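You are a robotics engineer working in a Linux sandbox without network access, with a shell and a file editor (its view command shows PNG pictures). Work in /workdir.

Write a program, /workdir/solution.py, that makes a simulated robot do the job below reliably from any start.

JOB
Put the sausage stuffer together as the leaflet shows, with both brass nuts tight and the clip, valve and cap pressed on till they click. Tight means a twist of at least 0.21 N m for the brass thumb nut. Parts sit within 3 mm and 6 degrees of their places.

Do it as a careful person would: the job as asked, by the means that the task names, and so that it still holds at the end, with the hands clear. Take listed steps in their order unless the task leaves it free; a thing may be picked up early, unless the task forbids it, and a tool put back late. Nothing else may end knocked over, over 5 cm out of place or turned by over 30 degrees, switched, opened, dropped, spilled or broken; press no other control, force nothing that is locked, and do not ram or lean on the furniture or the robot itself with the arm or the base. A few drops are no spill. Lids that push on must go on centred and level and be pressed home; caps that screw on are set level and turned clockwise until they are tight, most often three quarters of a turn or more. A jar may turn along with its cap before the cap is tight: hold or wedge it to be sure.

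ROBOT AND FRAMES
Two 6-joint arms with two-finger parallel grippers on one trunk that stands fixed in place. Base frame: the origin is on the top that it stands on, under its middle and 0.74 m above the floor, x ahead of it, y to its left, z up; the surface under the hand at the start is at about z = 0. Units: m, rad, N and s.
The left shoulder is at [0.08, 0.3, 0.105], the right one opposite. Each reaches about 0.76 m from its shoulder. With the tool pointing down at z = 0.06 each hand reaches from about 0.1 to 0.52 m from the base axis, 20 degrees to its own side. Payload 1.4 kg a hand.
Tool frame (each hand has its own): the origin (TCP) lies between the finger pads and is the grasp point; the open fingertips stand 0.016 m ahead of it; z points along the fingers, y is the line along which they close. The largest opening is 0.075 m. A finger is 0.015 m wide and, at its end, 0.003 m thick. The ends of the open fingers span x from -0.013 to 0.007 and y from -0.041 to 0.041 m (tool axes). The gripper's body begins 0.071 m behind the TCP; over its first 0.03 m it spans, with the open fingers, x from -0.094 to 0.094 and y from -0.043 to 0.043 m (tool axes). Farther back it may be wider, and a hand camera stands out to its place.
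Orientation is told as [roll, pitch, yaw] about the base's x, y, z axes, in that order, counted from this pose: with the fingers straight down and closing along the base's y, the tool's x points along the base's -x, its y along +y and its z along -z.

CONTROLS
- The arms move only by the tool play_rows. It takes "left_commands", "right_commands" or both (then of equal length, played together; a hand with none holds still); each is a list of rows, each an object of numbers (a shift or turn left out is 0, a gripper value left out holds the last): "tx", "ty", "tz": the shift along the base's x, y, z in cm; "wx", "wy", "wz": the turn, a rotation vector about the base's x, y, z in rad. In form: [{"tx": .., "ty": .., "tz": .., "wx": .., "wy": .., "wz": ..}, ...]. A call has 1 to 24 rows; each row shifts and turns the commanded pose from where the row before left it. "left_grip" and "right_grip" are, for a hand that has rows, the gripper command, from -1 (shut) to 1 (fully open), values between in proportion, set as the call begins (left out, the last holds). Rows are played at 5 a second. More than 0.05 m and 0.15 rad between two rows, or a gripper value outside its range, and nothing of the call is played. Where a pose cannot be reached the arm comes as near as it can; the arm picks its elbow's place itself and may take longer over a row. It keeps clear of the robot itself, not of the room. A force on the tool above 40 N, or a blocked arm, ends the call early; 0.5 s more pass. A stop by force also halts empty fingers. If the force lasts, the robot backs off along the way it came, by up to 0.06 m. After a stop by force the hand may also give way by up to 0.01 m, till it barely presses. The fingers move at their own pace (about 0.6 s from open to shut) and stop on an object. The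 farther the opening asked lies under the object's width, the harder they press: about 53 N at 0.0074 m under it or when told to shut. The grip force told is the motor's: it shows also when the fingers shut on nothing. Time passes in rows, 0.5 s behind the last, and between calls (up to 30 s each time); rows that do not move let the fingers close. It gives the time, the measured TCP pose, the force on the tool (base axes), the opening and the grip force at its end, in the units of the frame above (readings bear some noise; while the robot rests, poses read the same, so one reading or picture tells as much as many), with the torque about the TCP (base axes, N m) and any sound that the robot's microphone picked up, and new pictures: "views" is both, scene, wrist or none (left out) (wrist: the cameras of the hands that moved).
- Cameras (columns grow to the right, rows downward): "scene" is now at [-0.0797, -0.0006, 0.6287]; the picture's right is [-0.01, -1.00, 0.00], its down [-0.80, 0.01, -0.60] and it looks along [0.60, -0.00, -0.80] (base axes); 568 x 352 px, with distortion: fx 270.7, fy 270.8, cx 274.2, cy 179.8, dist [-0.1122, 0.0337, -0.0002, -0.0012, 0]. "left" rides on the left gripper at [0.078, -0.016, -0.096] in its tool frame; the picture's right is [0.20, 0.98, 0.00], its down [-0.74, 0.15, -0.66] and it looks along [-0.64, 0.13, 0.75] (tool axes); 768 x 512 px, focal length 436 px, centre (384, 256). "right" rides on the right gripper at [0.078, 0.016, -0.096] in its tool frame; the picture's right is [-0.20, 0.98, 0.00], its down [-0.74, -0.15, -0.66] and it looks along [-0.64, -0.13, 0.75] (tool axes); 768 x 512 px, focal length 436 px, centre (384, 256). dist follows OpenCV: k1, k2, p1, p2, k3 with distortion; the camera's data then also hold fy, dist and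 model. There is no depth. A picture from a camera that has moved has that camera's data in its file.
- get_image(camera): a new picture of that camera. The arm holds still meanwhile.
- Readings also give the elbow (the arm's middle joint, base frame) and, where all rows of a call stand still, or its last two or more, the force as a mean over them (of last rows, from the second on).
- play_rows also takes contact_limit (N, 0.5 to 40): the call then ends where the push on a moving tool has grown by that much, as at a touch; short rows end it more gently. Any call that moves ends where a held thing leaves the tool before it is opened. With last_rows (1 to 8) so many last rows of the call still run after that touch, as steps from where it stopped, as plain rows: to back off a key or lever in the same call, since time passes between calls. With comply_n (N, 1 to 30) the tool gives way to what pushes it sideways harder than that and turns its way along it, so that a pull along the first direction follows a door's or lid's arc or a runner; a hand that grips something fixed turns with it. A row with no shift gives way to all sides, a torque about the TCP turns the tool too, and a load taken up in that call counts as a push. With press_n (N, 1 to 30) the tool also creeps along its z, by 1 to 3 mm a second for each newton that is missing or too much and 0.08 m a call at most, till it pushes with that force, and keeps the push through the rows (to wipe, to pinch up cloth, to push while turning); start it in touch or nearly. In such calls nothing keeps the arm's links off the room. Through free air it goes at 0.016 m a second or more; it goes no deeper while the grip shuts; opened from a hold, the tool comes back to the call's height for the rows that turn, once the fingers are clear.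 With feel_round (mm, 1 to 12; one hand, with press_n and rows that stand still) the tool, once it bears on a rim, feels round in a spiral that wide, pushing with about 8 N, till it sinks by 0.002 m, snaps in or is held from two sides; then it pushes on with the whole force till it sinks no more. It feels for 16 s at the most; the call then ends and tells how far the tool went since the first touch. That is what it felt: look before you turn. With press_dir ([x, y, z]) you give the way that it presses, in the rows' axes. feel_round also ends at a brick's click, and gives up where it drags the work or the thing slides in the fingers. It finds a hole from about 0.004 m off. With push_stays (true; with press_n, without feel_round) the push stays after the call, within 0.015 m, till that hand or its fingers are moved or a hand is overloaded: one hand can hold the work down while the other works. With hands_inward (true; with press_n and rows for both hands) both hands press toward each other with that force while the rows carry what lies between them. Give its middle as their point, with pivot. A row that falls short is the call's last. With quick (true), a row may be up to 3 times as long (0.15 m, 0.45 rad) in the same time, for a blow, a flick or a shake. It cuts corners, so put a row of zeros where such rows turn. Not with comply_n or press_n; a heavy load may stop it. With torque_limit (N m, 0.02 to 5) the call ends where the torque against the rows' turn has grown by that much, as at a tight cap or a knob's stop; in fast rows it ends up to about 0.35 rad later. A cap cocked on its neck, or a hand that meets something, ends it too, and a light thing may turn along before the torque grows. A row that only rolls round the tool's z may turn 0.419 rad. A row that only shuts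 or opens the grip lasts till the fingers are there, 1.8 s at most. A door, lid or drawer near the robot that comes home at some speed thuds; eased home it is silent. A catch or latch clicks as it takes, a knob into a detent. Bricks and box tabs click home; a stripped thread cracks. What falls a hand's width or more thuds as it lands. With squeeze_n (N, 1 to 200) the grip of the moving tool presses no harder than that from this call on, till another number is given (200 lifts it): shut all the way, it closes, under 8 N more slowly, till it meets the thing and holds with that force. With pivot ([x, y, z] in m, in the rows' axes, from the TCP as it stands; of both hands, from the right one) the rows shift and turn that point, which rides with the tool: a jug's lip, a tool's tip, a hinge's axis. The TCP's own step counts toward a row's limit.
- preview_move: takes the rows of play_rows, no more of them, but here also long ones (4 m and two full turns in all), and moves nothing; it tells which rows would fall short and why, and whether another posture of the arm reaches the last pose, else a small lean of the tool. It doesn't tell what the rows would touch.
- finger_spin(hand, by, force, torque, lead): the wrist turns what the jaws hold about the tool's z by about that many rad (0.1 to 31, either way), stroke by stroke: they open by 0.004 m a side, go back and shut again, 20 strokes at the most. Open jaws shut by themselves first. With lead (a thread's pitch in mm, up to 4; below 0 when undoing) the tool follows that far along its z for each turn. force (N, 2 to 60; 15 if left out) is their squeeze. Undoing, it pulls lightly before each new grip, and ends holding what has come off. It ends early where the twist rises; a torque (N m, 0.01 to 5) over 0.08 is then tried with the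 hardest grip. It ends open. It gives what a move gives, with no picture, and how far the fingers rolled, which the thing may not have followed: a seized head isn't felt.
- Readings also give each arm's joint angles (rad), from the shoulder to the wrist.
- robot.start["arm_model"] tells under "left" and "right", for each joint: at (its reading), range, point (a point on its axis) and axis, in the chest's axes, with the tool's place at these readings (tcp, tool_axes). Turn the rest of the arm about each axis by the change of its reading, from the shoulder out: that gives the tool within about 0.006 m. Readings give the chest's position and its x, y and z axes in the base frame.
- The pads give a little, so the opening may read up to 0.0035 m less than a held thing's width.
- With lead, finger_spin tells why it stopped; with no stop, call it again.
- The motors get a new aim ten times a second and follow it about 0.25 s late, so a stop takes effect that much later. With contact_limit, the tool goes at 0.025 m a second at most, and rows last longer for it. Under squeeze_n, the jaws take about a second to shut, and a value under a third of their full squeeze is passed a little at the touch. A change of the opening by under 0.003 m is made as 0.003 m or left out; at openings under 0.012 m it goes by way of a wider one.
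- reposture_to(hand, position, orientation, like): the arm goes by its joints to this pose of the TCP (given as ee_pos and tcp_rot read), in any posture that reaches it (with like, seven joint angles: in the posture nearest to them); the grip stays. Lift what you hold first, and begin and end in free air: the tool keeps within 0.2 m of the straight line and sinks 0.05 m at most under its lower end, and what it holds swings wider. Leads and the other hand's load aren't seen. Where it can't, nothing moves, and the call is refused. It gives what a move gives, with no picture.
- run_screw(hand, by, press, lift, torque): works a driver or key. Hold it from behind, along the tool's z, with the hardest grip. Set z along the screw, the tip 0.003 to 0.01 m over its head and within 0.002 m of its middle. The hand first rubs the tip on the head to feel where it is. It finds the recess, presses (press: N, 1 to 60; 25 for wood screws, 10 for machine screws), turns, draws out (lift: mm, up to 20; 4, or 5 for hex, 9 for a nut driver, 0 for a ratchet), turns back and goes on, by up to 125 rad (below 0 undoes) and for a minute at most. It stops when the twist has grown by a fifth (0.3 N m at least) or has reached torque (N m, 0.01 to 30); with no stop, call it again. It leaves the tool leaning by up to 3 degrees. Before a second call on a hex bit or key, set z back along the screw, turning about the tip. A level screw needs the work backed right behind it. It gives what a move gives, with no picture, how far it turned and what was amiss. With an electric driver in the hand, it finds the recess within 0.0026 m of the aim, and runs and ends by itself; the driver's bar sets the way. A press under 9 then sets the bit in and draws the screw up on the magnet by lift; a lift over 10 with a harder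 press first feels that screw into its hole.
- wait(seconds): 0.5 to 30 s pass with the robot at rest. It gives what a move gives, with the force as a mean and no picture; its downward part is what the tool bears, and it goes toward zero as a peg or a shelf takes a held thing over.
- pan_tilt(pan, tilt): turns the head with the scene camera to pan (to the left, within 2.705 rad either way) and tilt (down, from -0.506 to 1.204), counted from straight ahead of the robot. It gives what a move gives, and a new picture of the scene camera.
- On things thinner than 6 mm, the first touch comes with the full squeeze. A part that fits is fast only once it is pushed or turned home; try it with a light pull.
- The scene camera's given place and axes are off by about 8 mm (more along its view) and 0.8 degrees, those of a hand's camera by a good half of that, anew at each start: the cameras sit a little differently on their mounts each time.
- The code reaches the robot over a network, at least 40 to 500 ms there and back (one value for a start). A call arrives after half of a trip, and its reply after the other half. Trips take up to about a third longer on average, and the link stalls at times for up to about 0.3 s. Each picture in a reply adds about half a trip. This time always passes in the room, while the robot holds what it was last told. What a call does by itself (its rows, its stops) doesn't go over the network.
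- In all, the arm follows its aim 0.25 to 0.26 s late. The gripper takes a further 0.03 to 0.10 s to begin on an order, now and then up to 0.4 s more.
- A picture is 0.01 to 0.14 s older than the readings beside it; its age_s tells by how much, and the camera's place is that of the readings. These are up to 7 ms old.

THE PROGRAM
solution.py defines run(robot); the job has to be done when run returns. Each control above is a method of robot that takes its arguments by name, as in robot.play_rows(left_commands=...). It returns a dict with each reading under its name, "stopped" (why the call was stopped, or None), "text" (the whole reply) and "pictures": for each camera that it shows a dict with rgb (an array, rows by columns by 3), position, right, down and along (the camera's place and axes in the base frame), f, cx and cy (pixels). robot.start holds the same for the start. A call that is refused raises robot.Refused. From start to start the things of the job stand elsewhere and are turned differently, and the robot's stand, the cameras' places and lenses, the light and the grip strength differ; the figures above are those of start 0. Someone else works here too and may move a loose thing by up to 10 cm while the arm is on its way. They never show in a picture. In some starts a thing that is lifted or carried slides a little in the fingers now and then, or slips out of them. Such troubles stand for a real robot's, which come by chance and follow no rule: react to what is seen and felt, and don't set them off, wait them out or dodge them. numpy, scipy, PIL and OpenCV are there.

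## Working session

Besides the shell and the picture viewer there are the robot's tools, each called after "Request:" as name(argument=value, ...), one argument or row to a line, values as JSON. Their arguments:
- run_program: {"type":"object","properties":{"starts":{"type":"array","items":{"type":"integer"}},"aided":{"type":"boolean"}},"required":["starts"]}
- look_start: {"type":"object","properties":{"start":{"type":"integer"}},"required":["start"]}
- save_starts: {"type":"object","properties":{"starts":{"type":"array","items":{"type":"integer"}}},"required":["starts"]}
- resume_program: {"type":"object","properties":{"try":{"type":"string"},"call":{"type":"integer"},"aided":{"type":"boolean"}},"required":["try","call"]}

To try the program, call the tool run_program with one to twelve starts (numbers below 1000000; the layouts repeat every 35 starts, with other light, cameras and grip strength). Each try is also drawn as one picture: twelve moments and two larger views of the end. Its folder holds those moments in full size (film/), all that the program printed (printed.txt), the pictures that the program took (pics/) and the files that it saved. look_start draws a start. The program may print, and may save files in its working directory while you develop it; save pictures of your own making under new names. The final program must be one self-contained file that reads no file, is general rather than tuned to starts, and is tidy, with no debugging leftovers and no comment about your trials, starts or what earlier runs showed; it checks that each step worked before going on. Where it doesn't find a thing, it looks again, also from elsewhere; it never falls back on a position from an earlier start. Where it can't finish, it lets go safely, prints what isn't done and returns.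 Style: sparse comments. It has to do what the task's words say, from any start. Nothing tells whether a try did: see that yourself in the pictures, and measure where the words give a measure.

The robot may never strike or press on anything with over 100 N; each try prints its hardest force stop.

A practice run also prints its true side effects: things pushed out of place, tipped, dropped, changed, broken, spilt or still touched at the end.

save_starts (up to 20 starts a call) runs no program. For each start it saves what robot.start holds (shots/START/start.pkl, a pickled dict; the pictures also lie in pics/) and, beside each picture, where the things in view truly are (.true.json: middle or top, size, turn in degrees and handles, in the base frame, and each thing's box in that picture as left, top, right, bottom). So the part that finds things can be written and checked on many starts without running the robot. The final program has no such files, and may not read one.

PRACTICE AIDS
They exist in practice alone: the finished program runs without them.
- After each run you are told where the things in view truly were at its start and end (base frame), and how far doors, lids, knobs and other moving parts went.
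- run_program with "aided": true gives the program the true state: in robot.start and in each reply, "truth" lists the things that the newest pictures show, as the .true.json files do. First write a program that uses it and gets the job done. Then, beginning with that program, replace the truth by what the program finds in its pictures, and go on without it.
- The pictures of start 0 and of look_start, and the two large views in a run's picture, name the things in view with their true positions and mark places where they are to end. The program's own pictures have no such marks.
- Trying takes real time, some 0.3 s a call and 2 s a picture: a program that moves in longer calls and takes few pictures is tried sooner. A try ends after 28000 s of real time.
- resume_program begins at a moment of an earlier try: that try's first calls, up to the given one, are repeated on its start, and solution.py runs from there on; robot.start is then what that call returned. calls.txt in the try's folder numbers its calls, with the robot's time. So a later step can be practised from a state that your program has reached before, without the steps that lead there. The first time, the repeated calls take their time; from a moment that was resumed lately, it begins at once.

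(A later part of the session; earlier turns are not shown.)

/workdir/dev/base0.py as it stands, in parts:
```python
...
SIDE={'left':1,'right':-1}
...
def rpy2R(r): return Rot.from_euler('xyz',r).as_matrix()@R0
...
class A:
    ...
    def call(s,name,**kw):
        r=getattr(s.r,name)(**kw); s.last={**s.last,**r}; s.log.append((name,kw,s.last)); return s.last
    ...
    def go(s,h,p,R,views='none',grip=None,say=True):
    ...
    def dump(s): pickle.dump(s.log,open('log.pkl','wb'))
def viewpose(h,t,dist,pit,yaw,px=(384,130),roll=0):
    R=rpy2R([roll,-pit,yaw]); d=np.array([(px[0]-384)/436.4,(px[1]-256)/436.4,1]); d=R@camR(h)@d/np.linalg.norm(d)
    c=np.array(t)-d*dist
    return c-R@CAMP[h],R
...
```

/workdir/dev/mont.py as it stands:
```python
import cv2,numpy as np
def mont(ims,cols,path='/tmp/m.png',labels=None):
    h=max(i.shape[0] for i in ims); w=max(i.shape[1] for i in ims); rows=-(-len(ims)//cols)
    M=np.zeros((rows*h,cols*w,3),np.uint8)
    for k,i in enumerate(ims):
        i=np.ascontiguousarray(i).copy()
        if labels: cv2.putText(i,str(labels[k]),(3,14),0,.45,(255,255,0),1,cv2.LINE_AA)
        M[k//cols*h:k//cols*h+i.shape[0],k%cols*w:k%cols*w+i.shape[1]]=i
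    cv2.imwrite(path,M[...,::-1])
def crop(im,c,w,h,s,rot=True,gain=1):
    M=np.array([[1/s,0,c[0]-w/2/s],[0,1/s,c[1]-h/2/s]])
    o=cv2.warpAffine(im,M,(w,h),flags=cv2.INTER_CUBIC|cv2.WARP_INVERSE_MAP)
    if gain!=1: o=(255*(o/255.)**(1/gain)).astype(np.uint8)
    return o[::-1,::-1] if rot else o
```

Request:
run_program(
  starts=[12,27],
  aided=true,
)

```text
start 12: the program ran to its end; ended at 156 s after 95 calls; force stops 0; side effects: none; picture: runs/007_start12/film.png
truly, at the start (base frame, m): stuffer frame middle [0.345, 0.057, 0.086], turned -89.0 degrees; drip pan middle [0.388, 0.44, 0.007], turned -89.0 degrees; filled barrel middle [0.425, 0.221, 0.048], turned -92.0 degrees; stuffing horn middle [0.271, 0.289, 0.012], turned -89.0 degrees; piston middle [0.481, 0.39, 0.018], turned -8.0 degrees; gear yoke middle [0.286, -0.17, 0.023], turned -19.0 degrees; toothed rod middle [0.444, -0.099, 0.075], turned -83.0 degrees; crank middle [0.207, -0.305, 0.01], turned 164.0 degrees; horn clip middle [0.315, 0.374, 0.009], turned 25.0 degrees; air valve middle [0.377, -0.269, 0.007], turned -173.0 degrees; brass thumb nut middle [0.322, -0.311, 0.009], turned 77.0 degrees; brass thumb nut middle [0.451, -0.192, 0.019], turned -19.0 degrees; rod cap middle [0.491, -0.253, 0.021], turned 58.0 degrees; parts board middle [0.457, -0.203, 0.017], turned -83.0 degrees; drying arm middle [0.398, -0.497, 0.019], turned -90.0 degrees; drying arm middle [0.438, -0.497, 0.019], turned -90.0 degrees
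truly, at the end (base frame, m): stuffer frame middle [0.345, 0.057, 0.086], turned -89.0 degrees; drip pan middle [0.388, 0.44, 0.007], turned -89.0 degrees; filled barrel middle [0.425, 0.221, 0.048], turned -92.0 degrees; stuffing horn middle [0.271, 0.289, 0.012], turned -89.0 degrees; piston middle [0.481, 0.39, 0.018], turned -8.0 degrees; gear yoke middle [0.286, -0.17, 0.023], turned -19.0 degrees; toothed rod middle [0.444, -0.099, 0.075], turned -83.0 degrees; crank middle [0.207, -0.305, 0.01], turned 164.0 degrees; horn clip middle [0.315, 0.374, 0.009], turned 25.0 degrees; air valve middle [0.377, -0.269, 0.007], turned -173.0 degrees; brass thumb nut middle [0.322, -0.311, 0.009], turned 77.0 degrees; brass thumb nut middle [0.451, -0.192, 0.019], turned -19.0 degrees; rod cap middle [0.491, -0.253, 0.021], turned 58.0 degrees; drying arm middle [0.278, -0.497, 0.019], turned -90.0 degrees; drying arm middle [0.318, -0.497, 0.019], turned -90.0 degrees; broccoli rabe bundle middle [0.253, 0.555, 0.026], turned -90.0 degrees
dict_keys(['stopped', 'text', 'time_s', 'left_ee_pos', 'left_tcp_rot', 'left_ft_force', 'left_ft_torque', 'left_width', 'left_grasp_force', 'left_joint angles', 'left_elbow', 'right_ee_pos', 'right_tcp_rot', 'right_ft_force', 'right_ft_torque', 'right_width', 'right_grasp_force', 'right_joint angles', 'right_elbow', 'chest position', 'chest axes', 'head pan, tilt', 'truth', 'pictures', 'arm_model', "left joints allow a turn about the tool's z of", "right joints allow a turn about the tool's z of", 'taken'])

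start 27: the program ran to its end; ended at 137 s after 95 calls; force stops 0; side effects: none; picture: runs/007_start27/film.png
truly, at the start (base frame, m): stuffer frame middle [0.247, 0.057, 0.086], turned -166.0 degrees; drip pan middle [0.316, 0.35, 0.007], turned 145.0 degrees; filled barrel middle [0.442, 0.054, 0.048], turned -26.0 degrees; stuffing horn middle [0.316, 0.267, 0.012], turned -84.0 degrees; piston middle [0.477, 0.308, 0.018], turned -142.0 degrees; gear yoke middle [0.183, -0.184, 0.023], turned 100.0 degrees; toothed rod middle [0.427, -0.188, 0.075], turned -86.0 degrees; crank middle [0.219, -0.359, 0.01], turned 8.0 degrees; horn clip middle [0.463, 0.213, 0.009], turned 138.0 degrees; air valve middle [0.548, -0.307, 0.007], turned -7.0 degrees; brass thumb nut middle [0.451, -0.234, 0.019], turned -67.0 degrees; brass thumb nut middle [0.559, -0.244, 0.009], turned -96.0 degrees; rod cap middle [0.512, -0.205, 0.011], turned -80.0 degrees; parts board middle [0.434, -0.293, 0.017], turned -86.0 degrees; broccoli rabe bundle middle [0.393, 0.505, 0.026], turned 50.0 degrees; drying arm middle [0.398, -0.547, 0.019], turned -90.0 degrees
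truly, at the end (base frame, m): stuffer frame middle [0.247, 0.057, 0.086], turned -166.0 degrees; drip pan middle [0.316, 0.35, 0.007], turned 145.0 degrees; filled barrel middle [0.442, 0.054, 0.048], turned -26.0 degrees; stuffing horn middle [0.316, 0.267, 0.012], turned -84.0 degrees; piston middle [0.477, 0.308, 0.018], turned -142.0 degrees; gear yoke middle [0.231, -0.217, 0.023], turned 101.0 degrees; toothed rod middle [0.427, -0.188, 0.075], turned -86.0 degrees; crank middle [0.219, -0.359, 0.01], turned 8.0 degrees; horn clip middle [0.463, 0.213, 0.009], turned 138.0 degrees; air valve middle [0.548, -0.307, 0.007], turned -7.0 degrees; brass thumb nut middle [0.451, -0.234, 0.019], turned -67.0 degrees; brass thumb nut middle [0.559, -0.244, 0.009], turned -96.0 degrees; rod cap middle [0.512, -0.205, 0.011], turned -80.0 degrees; broccoli rabe bundle middle [0.253, 0.505, 0.026], turned -90.0 degrees; broccoli rabe bundle middle [0.323, 0.505, 0.026], turned -20.0 degrees; orange screw cap middle [0.153, 0.485, 0.008], turned -90.0 degrees
dict_keys(['stopped', 'text', 'time_s', 'left_ee_pos', 'left_tcp_rot', 'left_ft_force', 'left_ft_torque', 'left_width', 'left_grasp_force', 'left_joint angles', 'left_elbow', 'right_ee_pos', 'right_tcp_rot', 'right_ft_force', 'right_ft_torque', 'right_width', 'right_grasp_force', 'right_joint angles', 'right_elbow', 'chest position', 'chest axes', 'head pan, tilt', 'truth', 'pictures', 'arm_model', "left joints allow a turn about the tool's z of", "right joints allow a turn about the tool's z of", 'taken'])
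```

```bash
cd /workdir; cat > /tmp/t.py <<'E'
import sys; sys.path.insert(0,'dev')
from base0 import *; from mont import *
L=pickle.load(open('runs/007_start27/log.pkl','rb'))
P=[(k,r['pictures'][kw['camera']]['rgb']) for k,(n,kw,r) in enumerate(L) if n=='get_image']
S=P[1:44:7][:6]
mont([crop(i,(384,200),576,300,.75,gain=1.2) for k,i in S],3,labels=[k for k,i in S])
print(L[4][2]['taken'])
E
python3 /tmp/t.py
```

```text
(no output)
```

View /tmp/m.png

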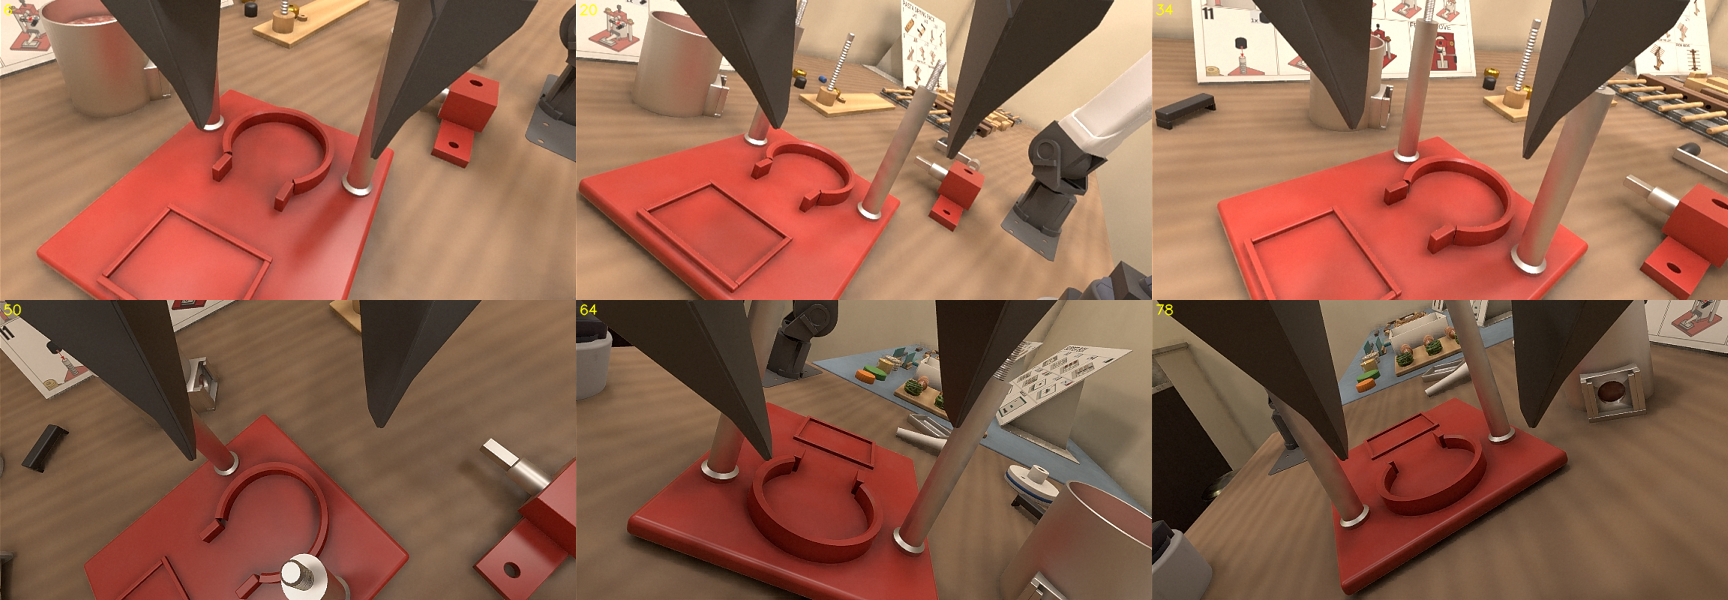

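```bash
cd /workdir; cat > src/a_geometry.py <<'E'
"""Assembles the sausage stuffer: model-based vision, planned grasps and guarded insertions."""
import itertools

import cv2
import numpy as np
from scipy import ndimage
from scipy.spatial import cKDTree

MM = 1e-3
DEG = np.pi / 180
EX, EY, EZ = np.eye(3)


# ---------------------------------------------------------------- poses

def norm(v):
    return np.linalg.norm(v, axis=-1)


def unit(v):
    v = np.asarray(v, float)
    return v / np.maximum(np.linalg.norm(v, axis=-1, keepdims=True), 1e-12)


def rot(w):
    return cv2.Rodrigues(np.asarray(w, float))[0]


def rotvec(R):
    w = np.array([R[2, 1] - R[1, 2], R[0, 2] - R[2, 0], R[1, 0] - R[0, 1]]) / 2
    angle = np.arctan2(norm(w), (np.trace(R) - 1) / 2)
    return unit(w) * angle if angle < 3 else cv2.Rodrigues(np.array(R))[0].ravel()


def rx(a):
    c, s = np.cos(a), np.sin(a)
    return np.array([[1, 0, 0], [0, c, -s], [0, s, c]])


def ry(a):
    c, s = np.cos(a), np.sin(a)
    return np.array([[c, 0, s], [0, 1, 0], [-s, 0, c]])


def rz(a):
    c, s = np.cos(a), np.sin(a)
    return np.array([[c, -s, 0], [s, c, 0], [0, 0, 1]])


def pose(p=(0, 0, 0), R=None):
    T = np.eye(4)
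    T[:3, 3] = p
    if R is not None:
        T[:3, :3] = R
    return T


def inv(T):
    return pose(-T[:3, :3].T @ T[:3, 3], T[:3, :3].T)


def apply(T, points):
    return np.asarray(points) @ T[:3, :3].T + T[:3, 3]


def shifted(T, d):
    return pose(T[:3, 3] + d, T[:3, :3])


def turned(T, w, about):
    R = rot(w)
    return pose(about + R @ (T[:3, 3] - about), R @ T[:3, :3])


def nudge(d):
    return pose(d[:3], rot(d[3:]))


def skew(v):
    return np.array([[0, -v[2], v[1]], [v[2], 0, -v[0]], [-v[1], v[0], 0]])


def adjoint(T):
    A = np.zeros((6, 6))
    A[:3, :3] = A[3:, 3:] = T[:3, :3]
    A[:3, 3:] = skew(T[:3, 3]) @ T[:3, :3]
    return A


def swing(a, b):
    """The shortest turn, as a rotation vector, that takes direction a to b."""
    w = np.cross(a, b)
    return unit(w) * np.arctan2(norm(w), np.dot(a, b))


def wrap(a):
    return (a + np.pi) % (2 * np.pi) - np.pi


# ---------------------------------------------------------------- meshes

def filleted(corners, steps=4):
    """Turns (x, y[, radius]) corners into a polyline with arcs."""
    out = []
    for i, c in enumerate(corners):
        p = np.array(c[:2], float)
        if len(c) < 3:
            out.append(p)
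            continue
        a, b = (unit(np.array(corners[k % len(corners)][:2]) - p) for k in (i - 1, i + 1))
        half = np.arccos(a @ b) / 2
        centre = p + unit(a + b) * c[2] / np.sin(half)
        u, v = (p + d * c[2] / np.tan(half) - centre for d in (a, b))
        out += [centre + c[2] * unit(u + (v - u) * t) for t in np.linspace(0, 1, steps + 1)]
    return np.array(out)


def lathe(profile, at=(0, 0, 0), R=np.eye(3), n=36, lobes=0.0):
    """A turned solid; the (r, z) profile runs out along the foot and up the outside."""
    a = np.arange(n) * 2 * np.pi / n
    rings = [np.c_[r * np.cos(a), r * np.sin(a), np.full(n, z)] for r, z in filleted(profile)]
    return np.array(rings) @ R.T + at


def slab(width, depth, corner, profile, at=(0, 0, 0), R=np.eye(3)):
    """A rounded rectangle swept along an (inset, z) profile; an inset of 99 closes it."""
    rings = []
    for inset, z in filleted(profile):
        w, d = max(width / 2 - inset, 1e-3), max(depth / 2 - inset, 1e-3)
        r = np.clip(corner - inset, 1e-4, min(w, d) / 2)
        loop = filleted([(w, -d, r), (w, d, r), (-w, d, r), (-w, -d, r)])
        rings.append(np.c_[loop, np.full(len(loop), z)])
    return np.array(rings) @ R.T + at


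def prism(outline, z0, z1, at=(0, 0, 0), R=np.eye(3)):
    loop = filleted(outline)
    middle = np.tile(loop.mean(0), (len(loop), 1))
    rings = [np.c_[xy, np.full(len(loop), z)] for xy, z in ((middle, z0), (loop, z0), (loop, z1), (middle, z1))]
    return np.array(rings) @ R.T + at


def box(x0, x1, y0, y1, z0, z1):
    (x0, x1), (y0, y1) = sorted((x0, x1)), sorted((y0, y1))
    return prism([(x1, y0), (x1, y1), (x0, y1), (x0, y0)], z0, z1)


def arc_wall(r0, r1, z0, z1, a0, a1, at, n=48):
    section = [(r0, z0), (r0, z1), (r1, z1), (r1, z0)]
    rings = [[(r * np.cos(a), r * np.sin(a), z) for r, z in section] for a in np.linspace(a0, a1, n)]
    return np.array(rings) + at


class Mesh:
    """Quads and edges of some lofts, given in mm as (colour, rings) pairs."""

    def __init__(self, lofts):
        quads, normals, ends, sides, colours, edge_colours = [], [], [], [], [], []
        for colour, G in lofts:
            G = G * MM
            H = np.roll(G, -1, 1)
            N = unit(np.cross(H[1:] - G[:-1], G[1:] - H[:-1]))
            quads.append(np.stack([G[:-1], H[:-1], H[1:], G[1:]], 2).reshape(-1, 4, 3))
            normals.append(N.reshape(-1, 3))
            colours += [colour] * len(normals[-1])
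            rim = np.concatenate([np.zeros_like(N[:1]), N, np.zeros_like(N[:1])])
            for a, b, m, n in ((G, H, rim[:-1], rim[1:]), (G[:-1], G[1:], np.roll(N, 1, 1), N)):
                ends.append(np.stack([a, b], 2).reshape(-1, 2, 3))
                sides.append(np.stack([m, n], 2).reshape(-1, 2, 3))
                edge_colours += [colour] * len(ends[-1])
        self.quads, self.normals = np.concatenate(quads), np.concatenate(normals)
        self.ends, self.sides = np.concatenate(ends), np.concatenate(sides)
        self.colours, self.edge_colours = np.array(colours), np.array(edge_colours)
        self.area = norm(np.cross(self.quads[:, 2] - self.quads[:, 0], self.quads[:, 3] - self.quads[:, 1])) / 2
        self.real = norm(self.ends[:, 1] - self.ends[:, 0]) > 0.05 * MM
        self.crease = (self.sides[:, 0] * self.sides[:, 1]).sum(1) < np.cos(33 * DEG)
        self.vertices = np.unique(self.quads.reshape(-1, 3).round(5), axis=0)
        self.centre = (self.vertices.min(0) + self.vertices.max(0)) / 2
        self.radius = norm(self.vertices - self.centre).max()

    def surface(self, step):
        """Evenly spread surface points with their normals and colours."""
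        q = self.quads
        nu = np.ceil(np.maximum(norm(q[:, 1] - q[:, 0]), norm(q[:, 2] - q[:, 3])) / step * 1.5).astype(int)
        nv = np.ceil(np.maximum(norm(q[:, 3] - q[:, 0]), norm(q[:, 2] - q[:, 1])) / step * 1.5).astype(int)
        count = nu * nv * (self.area > 1e-9)
        face = np.repeat(np.arange(len(q)), count)
        k = np.arange(len(face)) - np.repeat(np.cumsum(count) - count, count)
        u, v = ((k % nu[face] + 0.5) / nu[face])[:, None], ((k // nu[face] + 0.5) / nv[face])[:, None]
        p = (q[face, 0] * (1 - u) + q[face, 1] * u) * (1 - v) + (q[face, 3] * (1 - u) + q[face, 2] * u) * v
        keep = np.unique(np.floor(p / step).astype(int), axis=0, return_index=True)[1]
        return p[keep], self.normals[face[keep]], self.colours[face[keep]]

    def outline(self, eye):
        """Edges that show as lines from a point in the mesh's own frame, and which of them are contours."""
        facing = (self.sides * (eye - self.ends[:, :1])).sum(2) > 0
        contour = facing[:, 0] != facing[:, 1]
        index = np.flatnonzero(self.real & (contour | (self.crease & facing.any(1))))
        return index, contour[index]

    def first_hit(self, T, rays):
        """Depth at which camera rays (z = 1) meet the mesh, posed at T in the camera's frame."""
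        depth = np.full(len(rays), np.inf)
        centre = apply(T, self.centre)
        near = np.flatnonzero(norm(np.cross(unit(rays), centre)) < self.radius)
        if not len(near):
            return depth
        eye = inv(T)[:3, 3]
        offset = (self.normals * (self.quads[:, 0] - eye)).sum(1)
        front = (offset < 0) & (self.area > 1e-9)
        q = self.quads[front] - eye
        walls = np.cross(np.roll(q, -1, 1), q).astype(np.float32)
        d = rays[near] @ T[:3, :3]
        inside = np.ones((len(d), len(q)), bool)
        for k in range(4):
            inside &= d.astype(np.float32) @ walls[:, k].T >= -1e-11
        i, j = np.nonzero(inside)
        t = offset[front][j] / np.minimum((d[i] * self.normals[front][j]).sum(1), -1e-9)
        np.minimum.at(depth, near[i], t)
        return depth
E
cat > src/c_camera.py <<'E'


# ---------------------------------------------------------------- pictures

class Picture:
    def __init__(self, data):
        self.rgb = np.ascontiguousarray(data['rgb'], np.uint8)
        self.told = pose(data['position'], np.array([data['right'], data['down'], data['along']]).T)
        u, _, vt = np.linalg.svd(self.told[:3, :3])
        self.told[:3, :3] = u @ vt
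        self.size = np.array(self.rgb.shape[1::-1])
        self.f, self.c = data['f'], np.array([data['cx'], data['cy']]) - 0.5
        if data.get('dist') is not None:
            K = np.array([[self.f, 0, self.c[0]], [0, data.get('fy', self.f), self.c[1]], [0, 0, 1]])
            self.f, self.size = self.f * 2, np.array([1300, 800])
            self.c = (self.size - 1) / 2
            ideal = np.array([[self.f, 0, self.c[0]], [0, self.f, self.c[1]], [0, 0, 1]])
            maps = cv2.initUndistortRectifyMap(K, np.asarray(data['dist'], float), None, ideal,
                                               tuple(self.size), cv2.CV_32FC1)
            self.rgb = cv2.remap(self.rgb, *maps, cv2.INTER_CUBIC)
        self.tones = cv2.GaussianBlur(np.log(self.rgb.astype(np.float32) + 25), (0, 0), 0.7)

    def project(self, points):
        return points[..., :2] / np.maximum(points[..., 2:], 1e-3) * self.f + self.c

    def rays(self, pixels):
        pixels = np.asarray(pixels, float)
        return np.concatenate([(pixels - self.c) / self.f, np.ones_like(pixels[..., :1])], -1)

    def contains(self, pixels, border=3):
        return ((pixels > border) & (pixels < self.size - 1 - border)).all(-1)

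    def sample(self, image, pixels):
        pixels = pixels.astype(np.float32)
        return cv2.remap(image, pixels[..., 0], pixels[..., 1], cv2.INTER_LINEAR, borderMode=cv2.BORDER_REPLICATE)


class Edges:
    """Sample points on the lines that one body shows in a picture."""

    def __init__(self, picture, mesh, T, blockers, spacing=4.0):
        index, contour = mesh.outline(inv(T)[:3, 3])
        ends = apply(T, mesh.ends[index])
        length = np.minimum(norm(np.diff(picture.project(ends), axis=1)[:, 0]), 900) / spacing
        count = np.where((ends[..., 2] > 0.02).all(1), np.maximum(np.round(length), 1), 0).astype(int)
        k = np.repeat(np.arange(len(index)), count)
        t = (np.arange(len(k)) - np.repeat(np.cumsum(count) - count, count) + 0.5) / count[k]
        p = ends[k, 0] + (ends[k, 1] - ends[k, 0]) * t[:, None]
        keep = picture.contains(picture.project(p))
        k, t, p = k[keep], t[keep], p[keep]
        normal = unit(np.cross(ends[k, 0], ends[k, 1])[:, :2])
        hidden = np.zeros(len(p), bool)
        for other, U in [(mesh, T), *blockers]:
            rays = p / p[:, 2:]
            step = np.c_[normal, np.zeros(len(p))] * (0.4 if other is mesh else 2.0) / picture.f
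            hits = other.first_hit(U, np.r_[rays + step, rays - step]).reshape(2, -1) < p[:, 2] - 1.5 * MM
            hidden |= hits.all(0) if other is mesh else hits.any(0)
        k, t = k[~hidden], t[~hidden]
        self.index, self.t, self.contour = index[k], t, contour[k]
        a, b = mesh.ends[self.index, 0], mesh.ends[self.index, 1]
        self.points, self.normal = a + (b - a) * t[:, None], normal[~hidden]
        self.weight = np.minimum(length[k] / count[k], 1.0)
        self.pixels = picture.project(p[~hidden])

    def search(self, picture, reach):
        """Finds the strongest steps in tone along each sample's normal."""
        along = self.normal[:, ::-1] * [1, -1]
        s = np.arange(-reach - 1.5, reach + 1.6, 0.5)
        line = self.pixels[:, None] + s[:, None] * self.normal[:, None]
        tones = sum(picture.sample(picture.tones, line + o * along[:, None]) for o in (-1.5, 0, 1.5)) / 3
        slope = tones[:, 2:] - tones[:, :-2]
        grey = slope.mean(2, keepdims=True)
        g = np.sqrt(grey[..., 0] ** 2 + 2.0 * ((slope - grey) ** 2).sum(2))
        left, mid, right = g[:, :-2], g[:, 1:-1], g[:, 2:]
        peak = np.where((mid > left) & (mid >= right), mid, 0)
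        best = np.argsort(-peak, 1)[:, :4]
        left, mid, right, self.strength = (np.take_along_axis(v, best, 1) for v in (left, mid, right, peak))
        offset = s[2:-2][best] + 0.25 * (left - right) / np.minimum(left - 2 * mid + right, -1e-9) * (self.strength > 0)
        self.found = offset + (self.pixels * self.normal).sum(1)[:, None]

    def residuals(self, picture, p, scale):
        """Distance of each projected sample to its likeliest step, and how far to trust it."""
        r = self.found - (picture.project(p) * self.normal).sum(1)[:, None]
        clear = self.strength ** 2 / (self.strength ** 2 + 0.03 ** 2)
        fit = clear / (1 + (r / scale) ** 2) ** 2
        best = np.argmax(fit * np.sqrt(self.strength), 1)[:, None]
        return np.take_along_axis(r, best, 1)[:, 0], np.take_along_axis(fit, best, 1)[:, 0]

    def gradient(self, picture, p):
        """Pixels along each normal per metre that the sample moves in the camera's frame."""
        z = p[:, 2:]
        return picture.f / z * np.c_[self.normal, -(self.normal * p[:, :2]).sum(1, keepdims=True) / z]
E
cat > dev/shapes_p.py <<'E'
# parametric shapes for dimension fitting (mm)
FRONT=rx(np.pi/2)   # local z -> -y
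def frame(p):
    h,cy=p['h'],p['cy']; L=[('r',slab(180,210,p['pc'],[(99,0),(0,0,p['pr']),(0,h,p['pr']),(99,h)],at=(0,cy-45+p['dy'],0)*np.array([0,1,0])-[0,cy,0]))]
    L=[('r',slab(180,210,p['pc'],[(120,0),(0,0,p['pr']),(0,h,p['pr']),(120,h)],at=(0,-cy,0)))]
    L.append(('r',arc_wall(p['r0'],p['r1'],h,p['rh'],-np.pi/2+p['ga']*DEG,1.5*np.pi-p['ga']*DEG,(0,0,0))))
    for s in(-1,1):
        L.append(('r',box(s*p['bx0'],s*p['bx1'],p['by0'],p['by1'],h,p['bh'])))
        L.append(('s',lathe([(p['fr'],h),(p['fr'],p['fh0']),(p['por'],p['fh']),(p['por'],p['ph']),(p['sr'],p['ph']),(p['sr'],170),(p['sr']-1,p['top']),(0,p['top'])],at=(s*p['px'],p['py'],0))))
    w,d,t,z=p['w'],p['d'],p['t'],p['wh']
    L.append(('r',np.array([[(sx*(w/2+o),p['wy']+sy*(d/2+o),zz) for sx,sy in((1,-1),(1,1),(-1,1),(-1,-1))] for o,zz in((t,h),(t,z),(0,z),(0,h))])))
    return L
def yoke(p):
    h=p['h']; L=[('r',box(-86,86,-p['w'],p['w'],0,h)),('r',box(p['x0'],p['x1'],-p['bw'],p['bw2'],p['bz'],45))]
    for x,r,z in((-p['px'],p['hr'],h),(p['px'],p['hr'],h),(0,p['rr'],45)): L.append(('k',lathe([(r,z),(r,0)],at=(x,0,0),n=24)))
    L.append(('s',lathe([(p['sr'],p['bw']),(p['sr'],p['sl']),(0,p['sl'])],at=(p['sx'],0,p['sz']),R=FRONT)))
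    q=p['q']; L.append(('s',box(p['sx']-q,p['sx']+q,-p['ql'],-p['sl'],p['sz']-q,p['sz']+q)))
    return L
def crank(p):
    r,q=p['r'],p['q']; L=[('s',lathe([(0,0),(r,0),(r,p['l']),(0,p['l'])],R=FRONT))]
    L.append(('k',np.array([[(sx*q,y,sz*q) for sx,sz in((1,-1),(1,1),(-1,1),(-1,-1))] for y in(-p['l'],0)])))
    L.append(('s',box(8,p['al'],-p['a1'],-p['a0'],-p['ah'],p['ah'])))
    L.append(('k',lathe([(0,p['a1']),(p['h0'],p['a1']),(p['hr'],p['a1']+p['hc0']),(p['hr'],p['hl']-p['hc']),(p['h1'],p['hl']),(0,p['hl'])],at=(p['hx'],0,0),R=FRONT)))
    return L
def cap(p): return [('k',lathe([(0,0),(p['r'],0),(p['r'],p['h0']),(p['r1'],p['h1']),(p['r2'],p['h2']),(0,p['h'])]))]
def nut(p): return [('y',lathe([(p['hr'],0),(p['nr'],0),(p['nr'],p['nh']),(p['r'],p['nh']),(p['r'],p['h0']),(p['r1'],p['h']),(p['hr'],p['h']),(p['hr'],0)]))]
def valve(p): return [('b',lathe([(0,-p['sl']),(p['sr']-.5,-p['sl']),(p['sr'],-p['sl']+1),(p['sr'],0),(p['r'],0),(p['r'],p['h'],p['f']),(0,p['h'])],n=24))]
def clip(p):
    L=[('k',slab(p['l'],p['w'],p['f'],[(99,p['z']),(0,p['z']),(0,p['h'],p['f']),(99,p['h'])]))]
    return L+[('k',box(s*p['x0'],s*p['x1'],-p['lw'],p['lw'],0,p['z'])) for s in(-1,1)]
def pan(p): return [('s',slab(p['l'],p['w'],p['c'],[(99,0),(0,0),(0,p['h']-p['ch']),(p['ch'],p['h']),(p['t'],p['h']),(p['t'],p['fl']+1,1.),(99,p['fl'])]))]
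def piston(p):
    r=p['r']; return [('w',lathe([(0,0),(r,0,1.),(r,p['b0'])],n=64)),('b',lathe([(r,p['b0']),(r,p['b1'])],n=64)),
      ('w',lathe([(r,p['b1']),(r,p['h'],p['f']),(p['hr'],p['h'])],n=64)),('w',lathe([(p['hr'],p['h']),(p['hr'],p['top']),(p['ir'],p['top']),(p['ir'],p['h'])])),
      ('w',lathe([(p['vr'],p['h']),(p['vr'],0)],at=(p['vx'],0,0),n=20))]
def horn(p):
    a=p['a']; t=p['t']
    return [('w',prism([(a,-a,p['c']),(a,a,p['c']),(-a,a,p['c']),(-a,-a,p['c'])],0,t,R=FRONT)),('w',lathe([(p['r0'],t),(p['r1'],p['l1']),(p['r2'],p['l']),(p['r3'],p['l']),(p['r3'],60)],R=FRONT))]
def barrel(p):
    L=[('s',lathe([(0,0),(p['r'],0),(p['r'],p['h']),(p['ri'],p['h']),(p['ri'],p['m'])],n=72)),('m',lathe([(p['ri'],p['m']),(0,p['m'])],n=72))]
    L.append(('s',box(-p['bx'],p['bx'],p['y0'],-33,p['z0'],p['z1'])))
    L.append(('s',lathe([(p['or'],-p['y0']),(p['or'],-p['y0']-4)],at=(0,0,p['oz']),R=FRONT,n=24)))
    for s in(-1,1):
        L.append(('s',box(s*p['x0'],s*p['x1'],p['y2'],p['y0'],p['z2'],p['z3'])))
        L.append(('s',box(s*p['x2'],s*p['x0'],p['y2'],p['y1'],p['z2'],p['z4'])))
    L.append(('s',box(-p['x1'],p['x1'],p['y2'],p['y0'],p['z0'],p['z2'])))
    return L
def rod(p): return [('s',lathe([(0,0),(p['r'],0),(p['r'],p['z'],),(p['hr'],p['z']+.5),(p['hr'],128),(p['hr']-1,129),(0,129)],n=20))]
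def board(p): return [('o',slab(270,70,2,[(150,0),(0,0),(0,p['h'],1.5),(150,p['h'])])),('o',lathe([(p['r'],p['h']),(p['r'],34),(p['ri'],34),(p['ri'],p['h'])],at=(-105,p['y'],0))),('o',lathe([(p['vr'],p['h']),(p['vr'],p['vh']),(p['vi'],p['vh']),(p['vi'],p['h'])],at=(p['vx'],p['vy'],0)))]
P0=dict(frame=dict(h=12,cy=45,pc=4,pr=3,dy=0,r0=40.5,r1=45.5,rh=24,ga=38,bx0=23,bx1=29,by0=-48,by1=-34,bh=22,fr=13,fh0=13,fh=16,por=9,ph=147,sr=4,top=171,px=70,py=0,w=74,d=52,t=3,wh=15,wy=-105),
 yoke=dict(h=10,w=16,x0=-20,x1=34,bw=22,bw2=22,bz=9,px=70,hr=4.7,rr=6.5,sr=8,sl=44,sx=16,sz=28,q=4.5,ql=68),
 crank=dict(r=10.5,q=5,l=22,al=80,a0=17,a1=22,ah=7,h0=6,hr=10,hc0=4,hl=65,hc=4,h1=6,hx=70),
 cap=dict(r=11,h0=16,r1=10,h1=18.5,r2=6,h2=20.5,h=21),nut=dict(hr=4,nr=11,nh=4,r=13.6,h0=16,r1=12,h=18),valve=dict(sl=6,sr=2.8,r=7,h=14,f=2),
 clip=dict(l=51,w=15,f=1.5,z=9,h=18,x0=23,x1=26,lw=7),pan=dict(l=72,w=50,c=6,h=14,ch=1,t=3,fl=2),
 piston=dict(r=36,b0=6,b1=11,h=18,f=1.5,hr=11,top=36,ir=5,vr=3,vx=24),horn=dict(a=17,t=4,c=4,r0=13,r1=8.5,l1=34,r2=6.5,l=86,r3=5.3),
 barrel=dict(r=39.5,h=95,ri=37,m=70,bx=21,y0=-43,z0=2,z1=42,**{'or':10},oz=23,x0=17.7,x1=22,y2=-52,z2=6,z3=42,x2=14,y1=-48.5,z4=39),rod=dict(r=5,z=115,hr=6),
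 board=dict(h=10,r=13,ri=6.5,y=0,vr=7,vh=16,vi=3,vx=-60,vy=0))
E
cat > dev/eng.py <<'E'
import sys,os,pickle,json,glob,time
os.environ.setdefault('OMP_NUM_THREADS','1')
for f in('src/a_geometry.py','src/c_camera.py','dev/shapes_p.py'): exec(compile(open('/workdir/'+f).read(),f,'exec'))
sys.path.insert(0,'/workdir/dev')
from mont import *
def draw(pic,items,blockers=(),s=2,box=None,rot180=True,gain=1.3,size=None):
    E=[Edges(pic,m,T,[b for b in list(items)+list(blockers) if b[0] is not m],spacing=6/s) for m,T in items]
    px=np.concatenate([e.pixels for e in E])
    if box is None:
        if not len(px): return np.zeros((10,10,3),np.uint8)
        lo,hi=px.min(0)-15,px.max(0)+15
    else: lo,hi=np.array(box[:2]),np.array(box[2:])
    c=(lo+hi)/2
    if size: w,h=size; s=min(w/(hi-lo)[0],h/(hi-lo)[1],5)
    else: w,h=((hi-lo)*s).astype(int)
    im=crop(pic.rgb,c,w,h,s,rot=False,gain=gain).copy()
    for u in (px-c)*s+[w/2,h/2]: cv2.circle(im,tuple((u*16).astype(int)),10,(0,255,0),-1,cv2.LINE_AA,4)
    return im[::-1,::-1] if rot180 else im
E
cat > /tmp/t.py <<'E'
exec(open('dev/eng.py').read())
L=pickle.load(open('runs/007_start27/log.pkl','rb'))
P=[Picture(r['pictures'][kw['camera']]) for k,(n,kw,r) in enumerate(L) if n=='get_image']
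m=Mesh(frame(P0['frame'])); print(len(m.quads),len(m.ends))
T=pose([.247,.057,0],rz(-166*DEG))@pose([0,.045,0])
t=time.time(); e=Edges(P[1],m,inv(P[1].told)@T,[]); print(time.time()-t,len(e.t)); e.search(P[1],8); print(time.time()-t)
mont([draw(p,[(m,inv(p.told)@T)],size=(760,480)) for p in (P[1],P[29])],2)
E
python3 /tmp/t.py
```

```text
948 2004
0.011173725128173828 1434
0.01751422882080078
```

View /tmp/m.png

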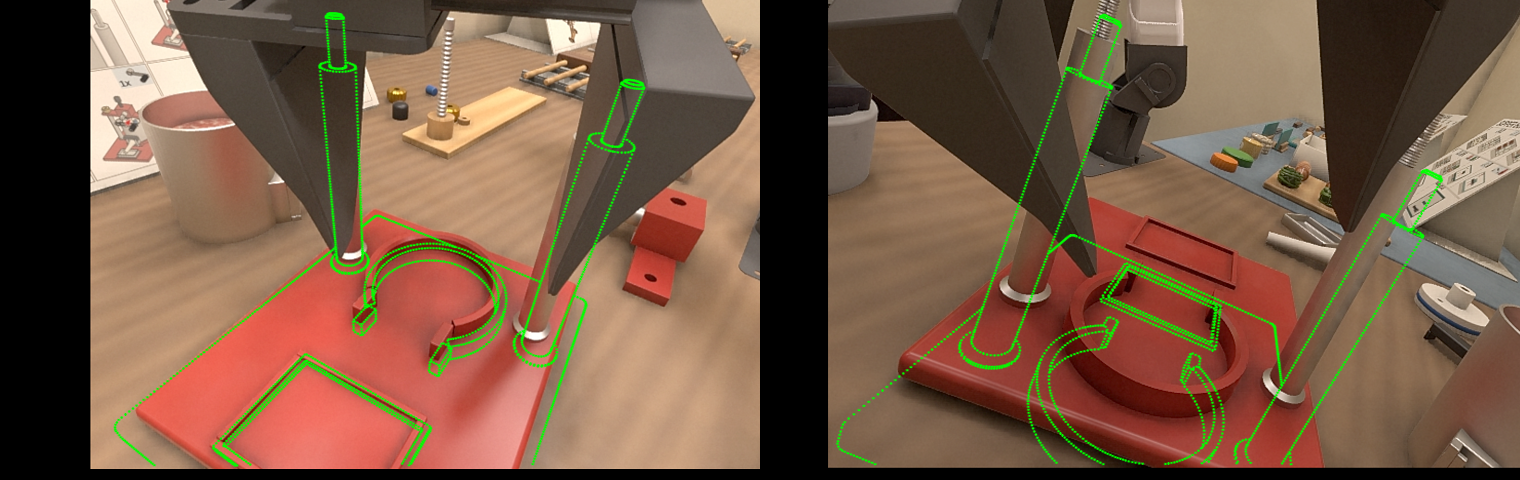

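```bash
cd /workdir; cat dev/base0.py - > solution.py <<'E'
def run(robot):
    a=A(robot); idx=[]
    for h in SIDE: a.go(h,[0.3,.3*SIDE[h],0.3],rpy2R([0,-0.9,0]),say=False)
    for g in(1,0,-1,1):
        a.call('play_rows',left_commands=[{'tx':0}]*5,right_commands=[{'tx':0}]*5,left_grip=g,right_grip=g,views='wrist'); idx.append(('own',len(a.log)))
    tcp=np.array([.33,-.02,.3])
    rng=np.random.default_rng(0)
    for R in(rpy2R([0,-1.57,0]),rpy2R([0,-1.57,0])@rz(1.57),rpy2R([0,-1.57,0])@rz(-1.57)):
        p=tcp+[.05,-.1,0]
        if not a.go('right',p,R): continue
        t=p+R@[-.01,0,-.08]
        for pit,yaw in((1.1,-1.5),(.6,-1.6),(1.1,-1.1)):
            pp,RR=viewpose('left',t,.27,pit,yaw,(384,150))
            if a.go('left',pp,RR,views='wrist'): idx.append(('other',len(a.log)))
    pickle.dump(idx,open('idx.pkl','wb')); print(idx)
    a.dump()
E
```

```text
(no output)
```

Request:
run_program(
  starts=[27],
)

```text
start 27: the program ran to its end; ended at 40 s after 16 calls; force stops 0; side effects: none; picture: runs/008_start27/film.png
truly, at the start (base frame, m): stuffer frame middle [0.247, 0.057, 0.086], turned -166.0 degrees; drip pan middle [0.316, 0.35, 0.007], turned 145.0 degrees; filled barrel middle [0.442, 0.054, 0.048], turned -26.0 degrees; stuffing horn middle [0.316, 0.267, 0.012], turned -84.0 degrees; piston middle [0.477, 0.308, 0.018], turned -142.0 degrees; gear yoke middle [0.183, -0.184, 0.023], turned 100.0 degrees; toothed rod middle [0.427, -0.188, 0.075], turned -86.0 degrees; crank middle [0.219, -0.359, 0.01], turned 8.0 degrees; horn clip middle [0.463, 0.213, 0.009], turned 138.0 degrees; air valve middle [0.548, -0.307, 0.007], turned -7.0 degrees; brass thumb nut middle [0.451, -0.234, 0.019], turned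 -67.0 degrees; brass thumb nut middle [0.559, -0.244, 0.009], turned -96.0 degrees; rod cap middle [0.512, -0.205, 0.011], turned -80.0 degrees; parts board middle [0.434, -0.293, 0.017], turned -86.0 degrees; broccoli rabe bundle middle [0.393, 0.505, 0.026], turned 50.0 degrees; drying arm middle [0.398, -0.547, 0.019], turned -90.0 degrees
truly, at the end (base frame, m): stuffer frame middle [0.247, 0.057, 0.086], turned -166.0 degrees; drip pan middle [0.316, 0.35, 0.007], turned 145.0 degrees; filled barrel middle [0.442, 0.054, 0.048], turned -26.0 degrees; stuffing horn middle [0.316, 0.267, 0.012], turned -84.0 degrees; piston middle [0.477, 0.308, 0.018], turned -142.0 degrees; gear yoke middle [0.183, -0.184, 0.023], turned 100.0 degrees; crank middle [0.219, -0.359, 0.01], turned 8.0 degrees; horn clip middle [0.463, 0.213, 0.009], turned 138.0 degrees; leaflet middle [0.647, 0.005, 0.133], turned -89.0 degrees
7 right err [ 2.  -2.   2.9] [-0.6  -0.21  0.57] None [-0.5, -0.1, 2.5] 16.2
8 left err [-1.9  2.4 -2.6] [-0.04  0.49  0.86] None [-0.6, 0.2, 0.6] 19.6
unreachable left [ 0.29429667 -0.00296429  0.40402971] None
9 left err [-0.6 -1.   1.6] [ 0.37 -1.08 -2.16] None [2.7, -1.0, 3.3] 21.6
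10 right err [-0.6 -0.3 -4. ] [-1.44  1.15 -0.6 ] None [2.0, 3.6, 2.1] 25.3
11 left err [ 4.5 -1.1  3.1] [-0.47  0.06  1.8 ] None [-2.6, 0.9, -3.3] 27.1
unreachable left [ 0.29428872 -0.01296428  0.39403768] None
12 left err [-5.4  1.5 -1.8] [ 0.71  0.25 -2.2 ] None [2.1, -2.0, 3.5] 29.0
14 right err [-0.5  1.2  0.9] [1.44 0.98 0.2 ] None [0.1, -1.4, 0.6] 36.0
15 left err [ 5.8 -1.8  1.6] [-0.68 -0.11  1.76] None [-2.9, 0.9, -5.9] 37.7
unreachable left [0.29428872 0.00703571 0.39403768] None
16 left err [-5.5 -0.1 -2.4] [ 0.59  0.61 -2.45] None [1.7, 0.0, 3.2] 39.7
[('own', 3), ('own', 4), ('own', 5), ('own', 6), ('other', 8), ('other', 9), ('other', 11), ('other', 12), ('other', 15), ('other', 16)]
```

```bash
cd /workdir; cat > /tmp/t.py <<'E'
exec(open('dev/eng.py').read())
L=pickle.load(open('runs/008_start27/log.pkl','rb'))
ims=[crop(L[k-1][2]['pictures']['left']['rgb'],(384,200),768,400,1,gain=1.8) for k in(8,11,15)]
ims.append(crop(L[8][2]['pictures']['left']['rgb'],(384,200),768,400,1,gain=1.8))
mont(ims,2)
def grid(im):
    im=crop(im,(384,340),768,344,1,rot=False,gain=2.0).copy()
    for x in range(0,768,50): cv2.line(im,(x,0),(x,6),(255,0,0)); cv2.putText(im,str(x),(x,16),0,.35,(255,0,0))
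    for y in range(200,512,50): cv2.line(im,(0,y-168),(6,y-168),(255,0,0)); cv2.putText(im,str(y),(8,y-164),0,.35,(255,0,0))
    return im
mont([grid(L[k-1][2]['pictures'][h]['rgb']) for k in(3,5) for h in('left','right')],2,'/tmp/m2.png')
print([(L[k][2]['left_width'],L[k][2]['right_width']) for k in range(2,6)])
E
python3 /tmp/t.py
```

```text
[(0.075, 0.075), (0.038, 0.038), (0.0, 0.0), (0.075, 0.075)]
```

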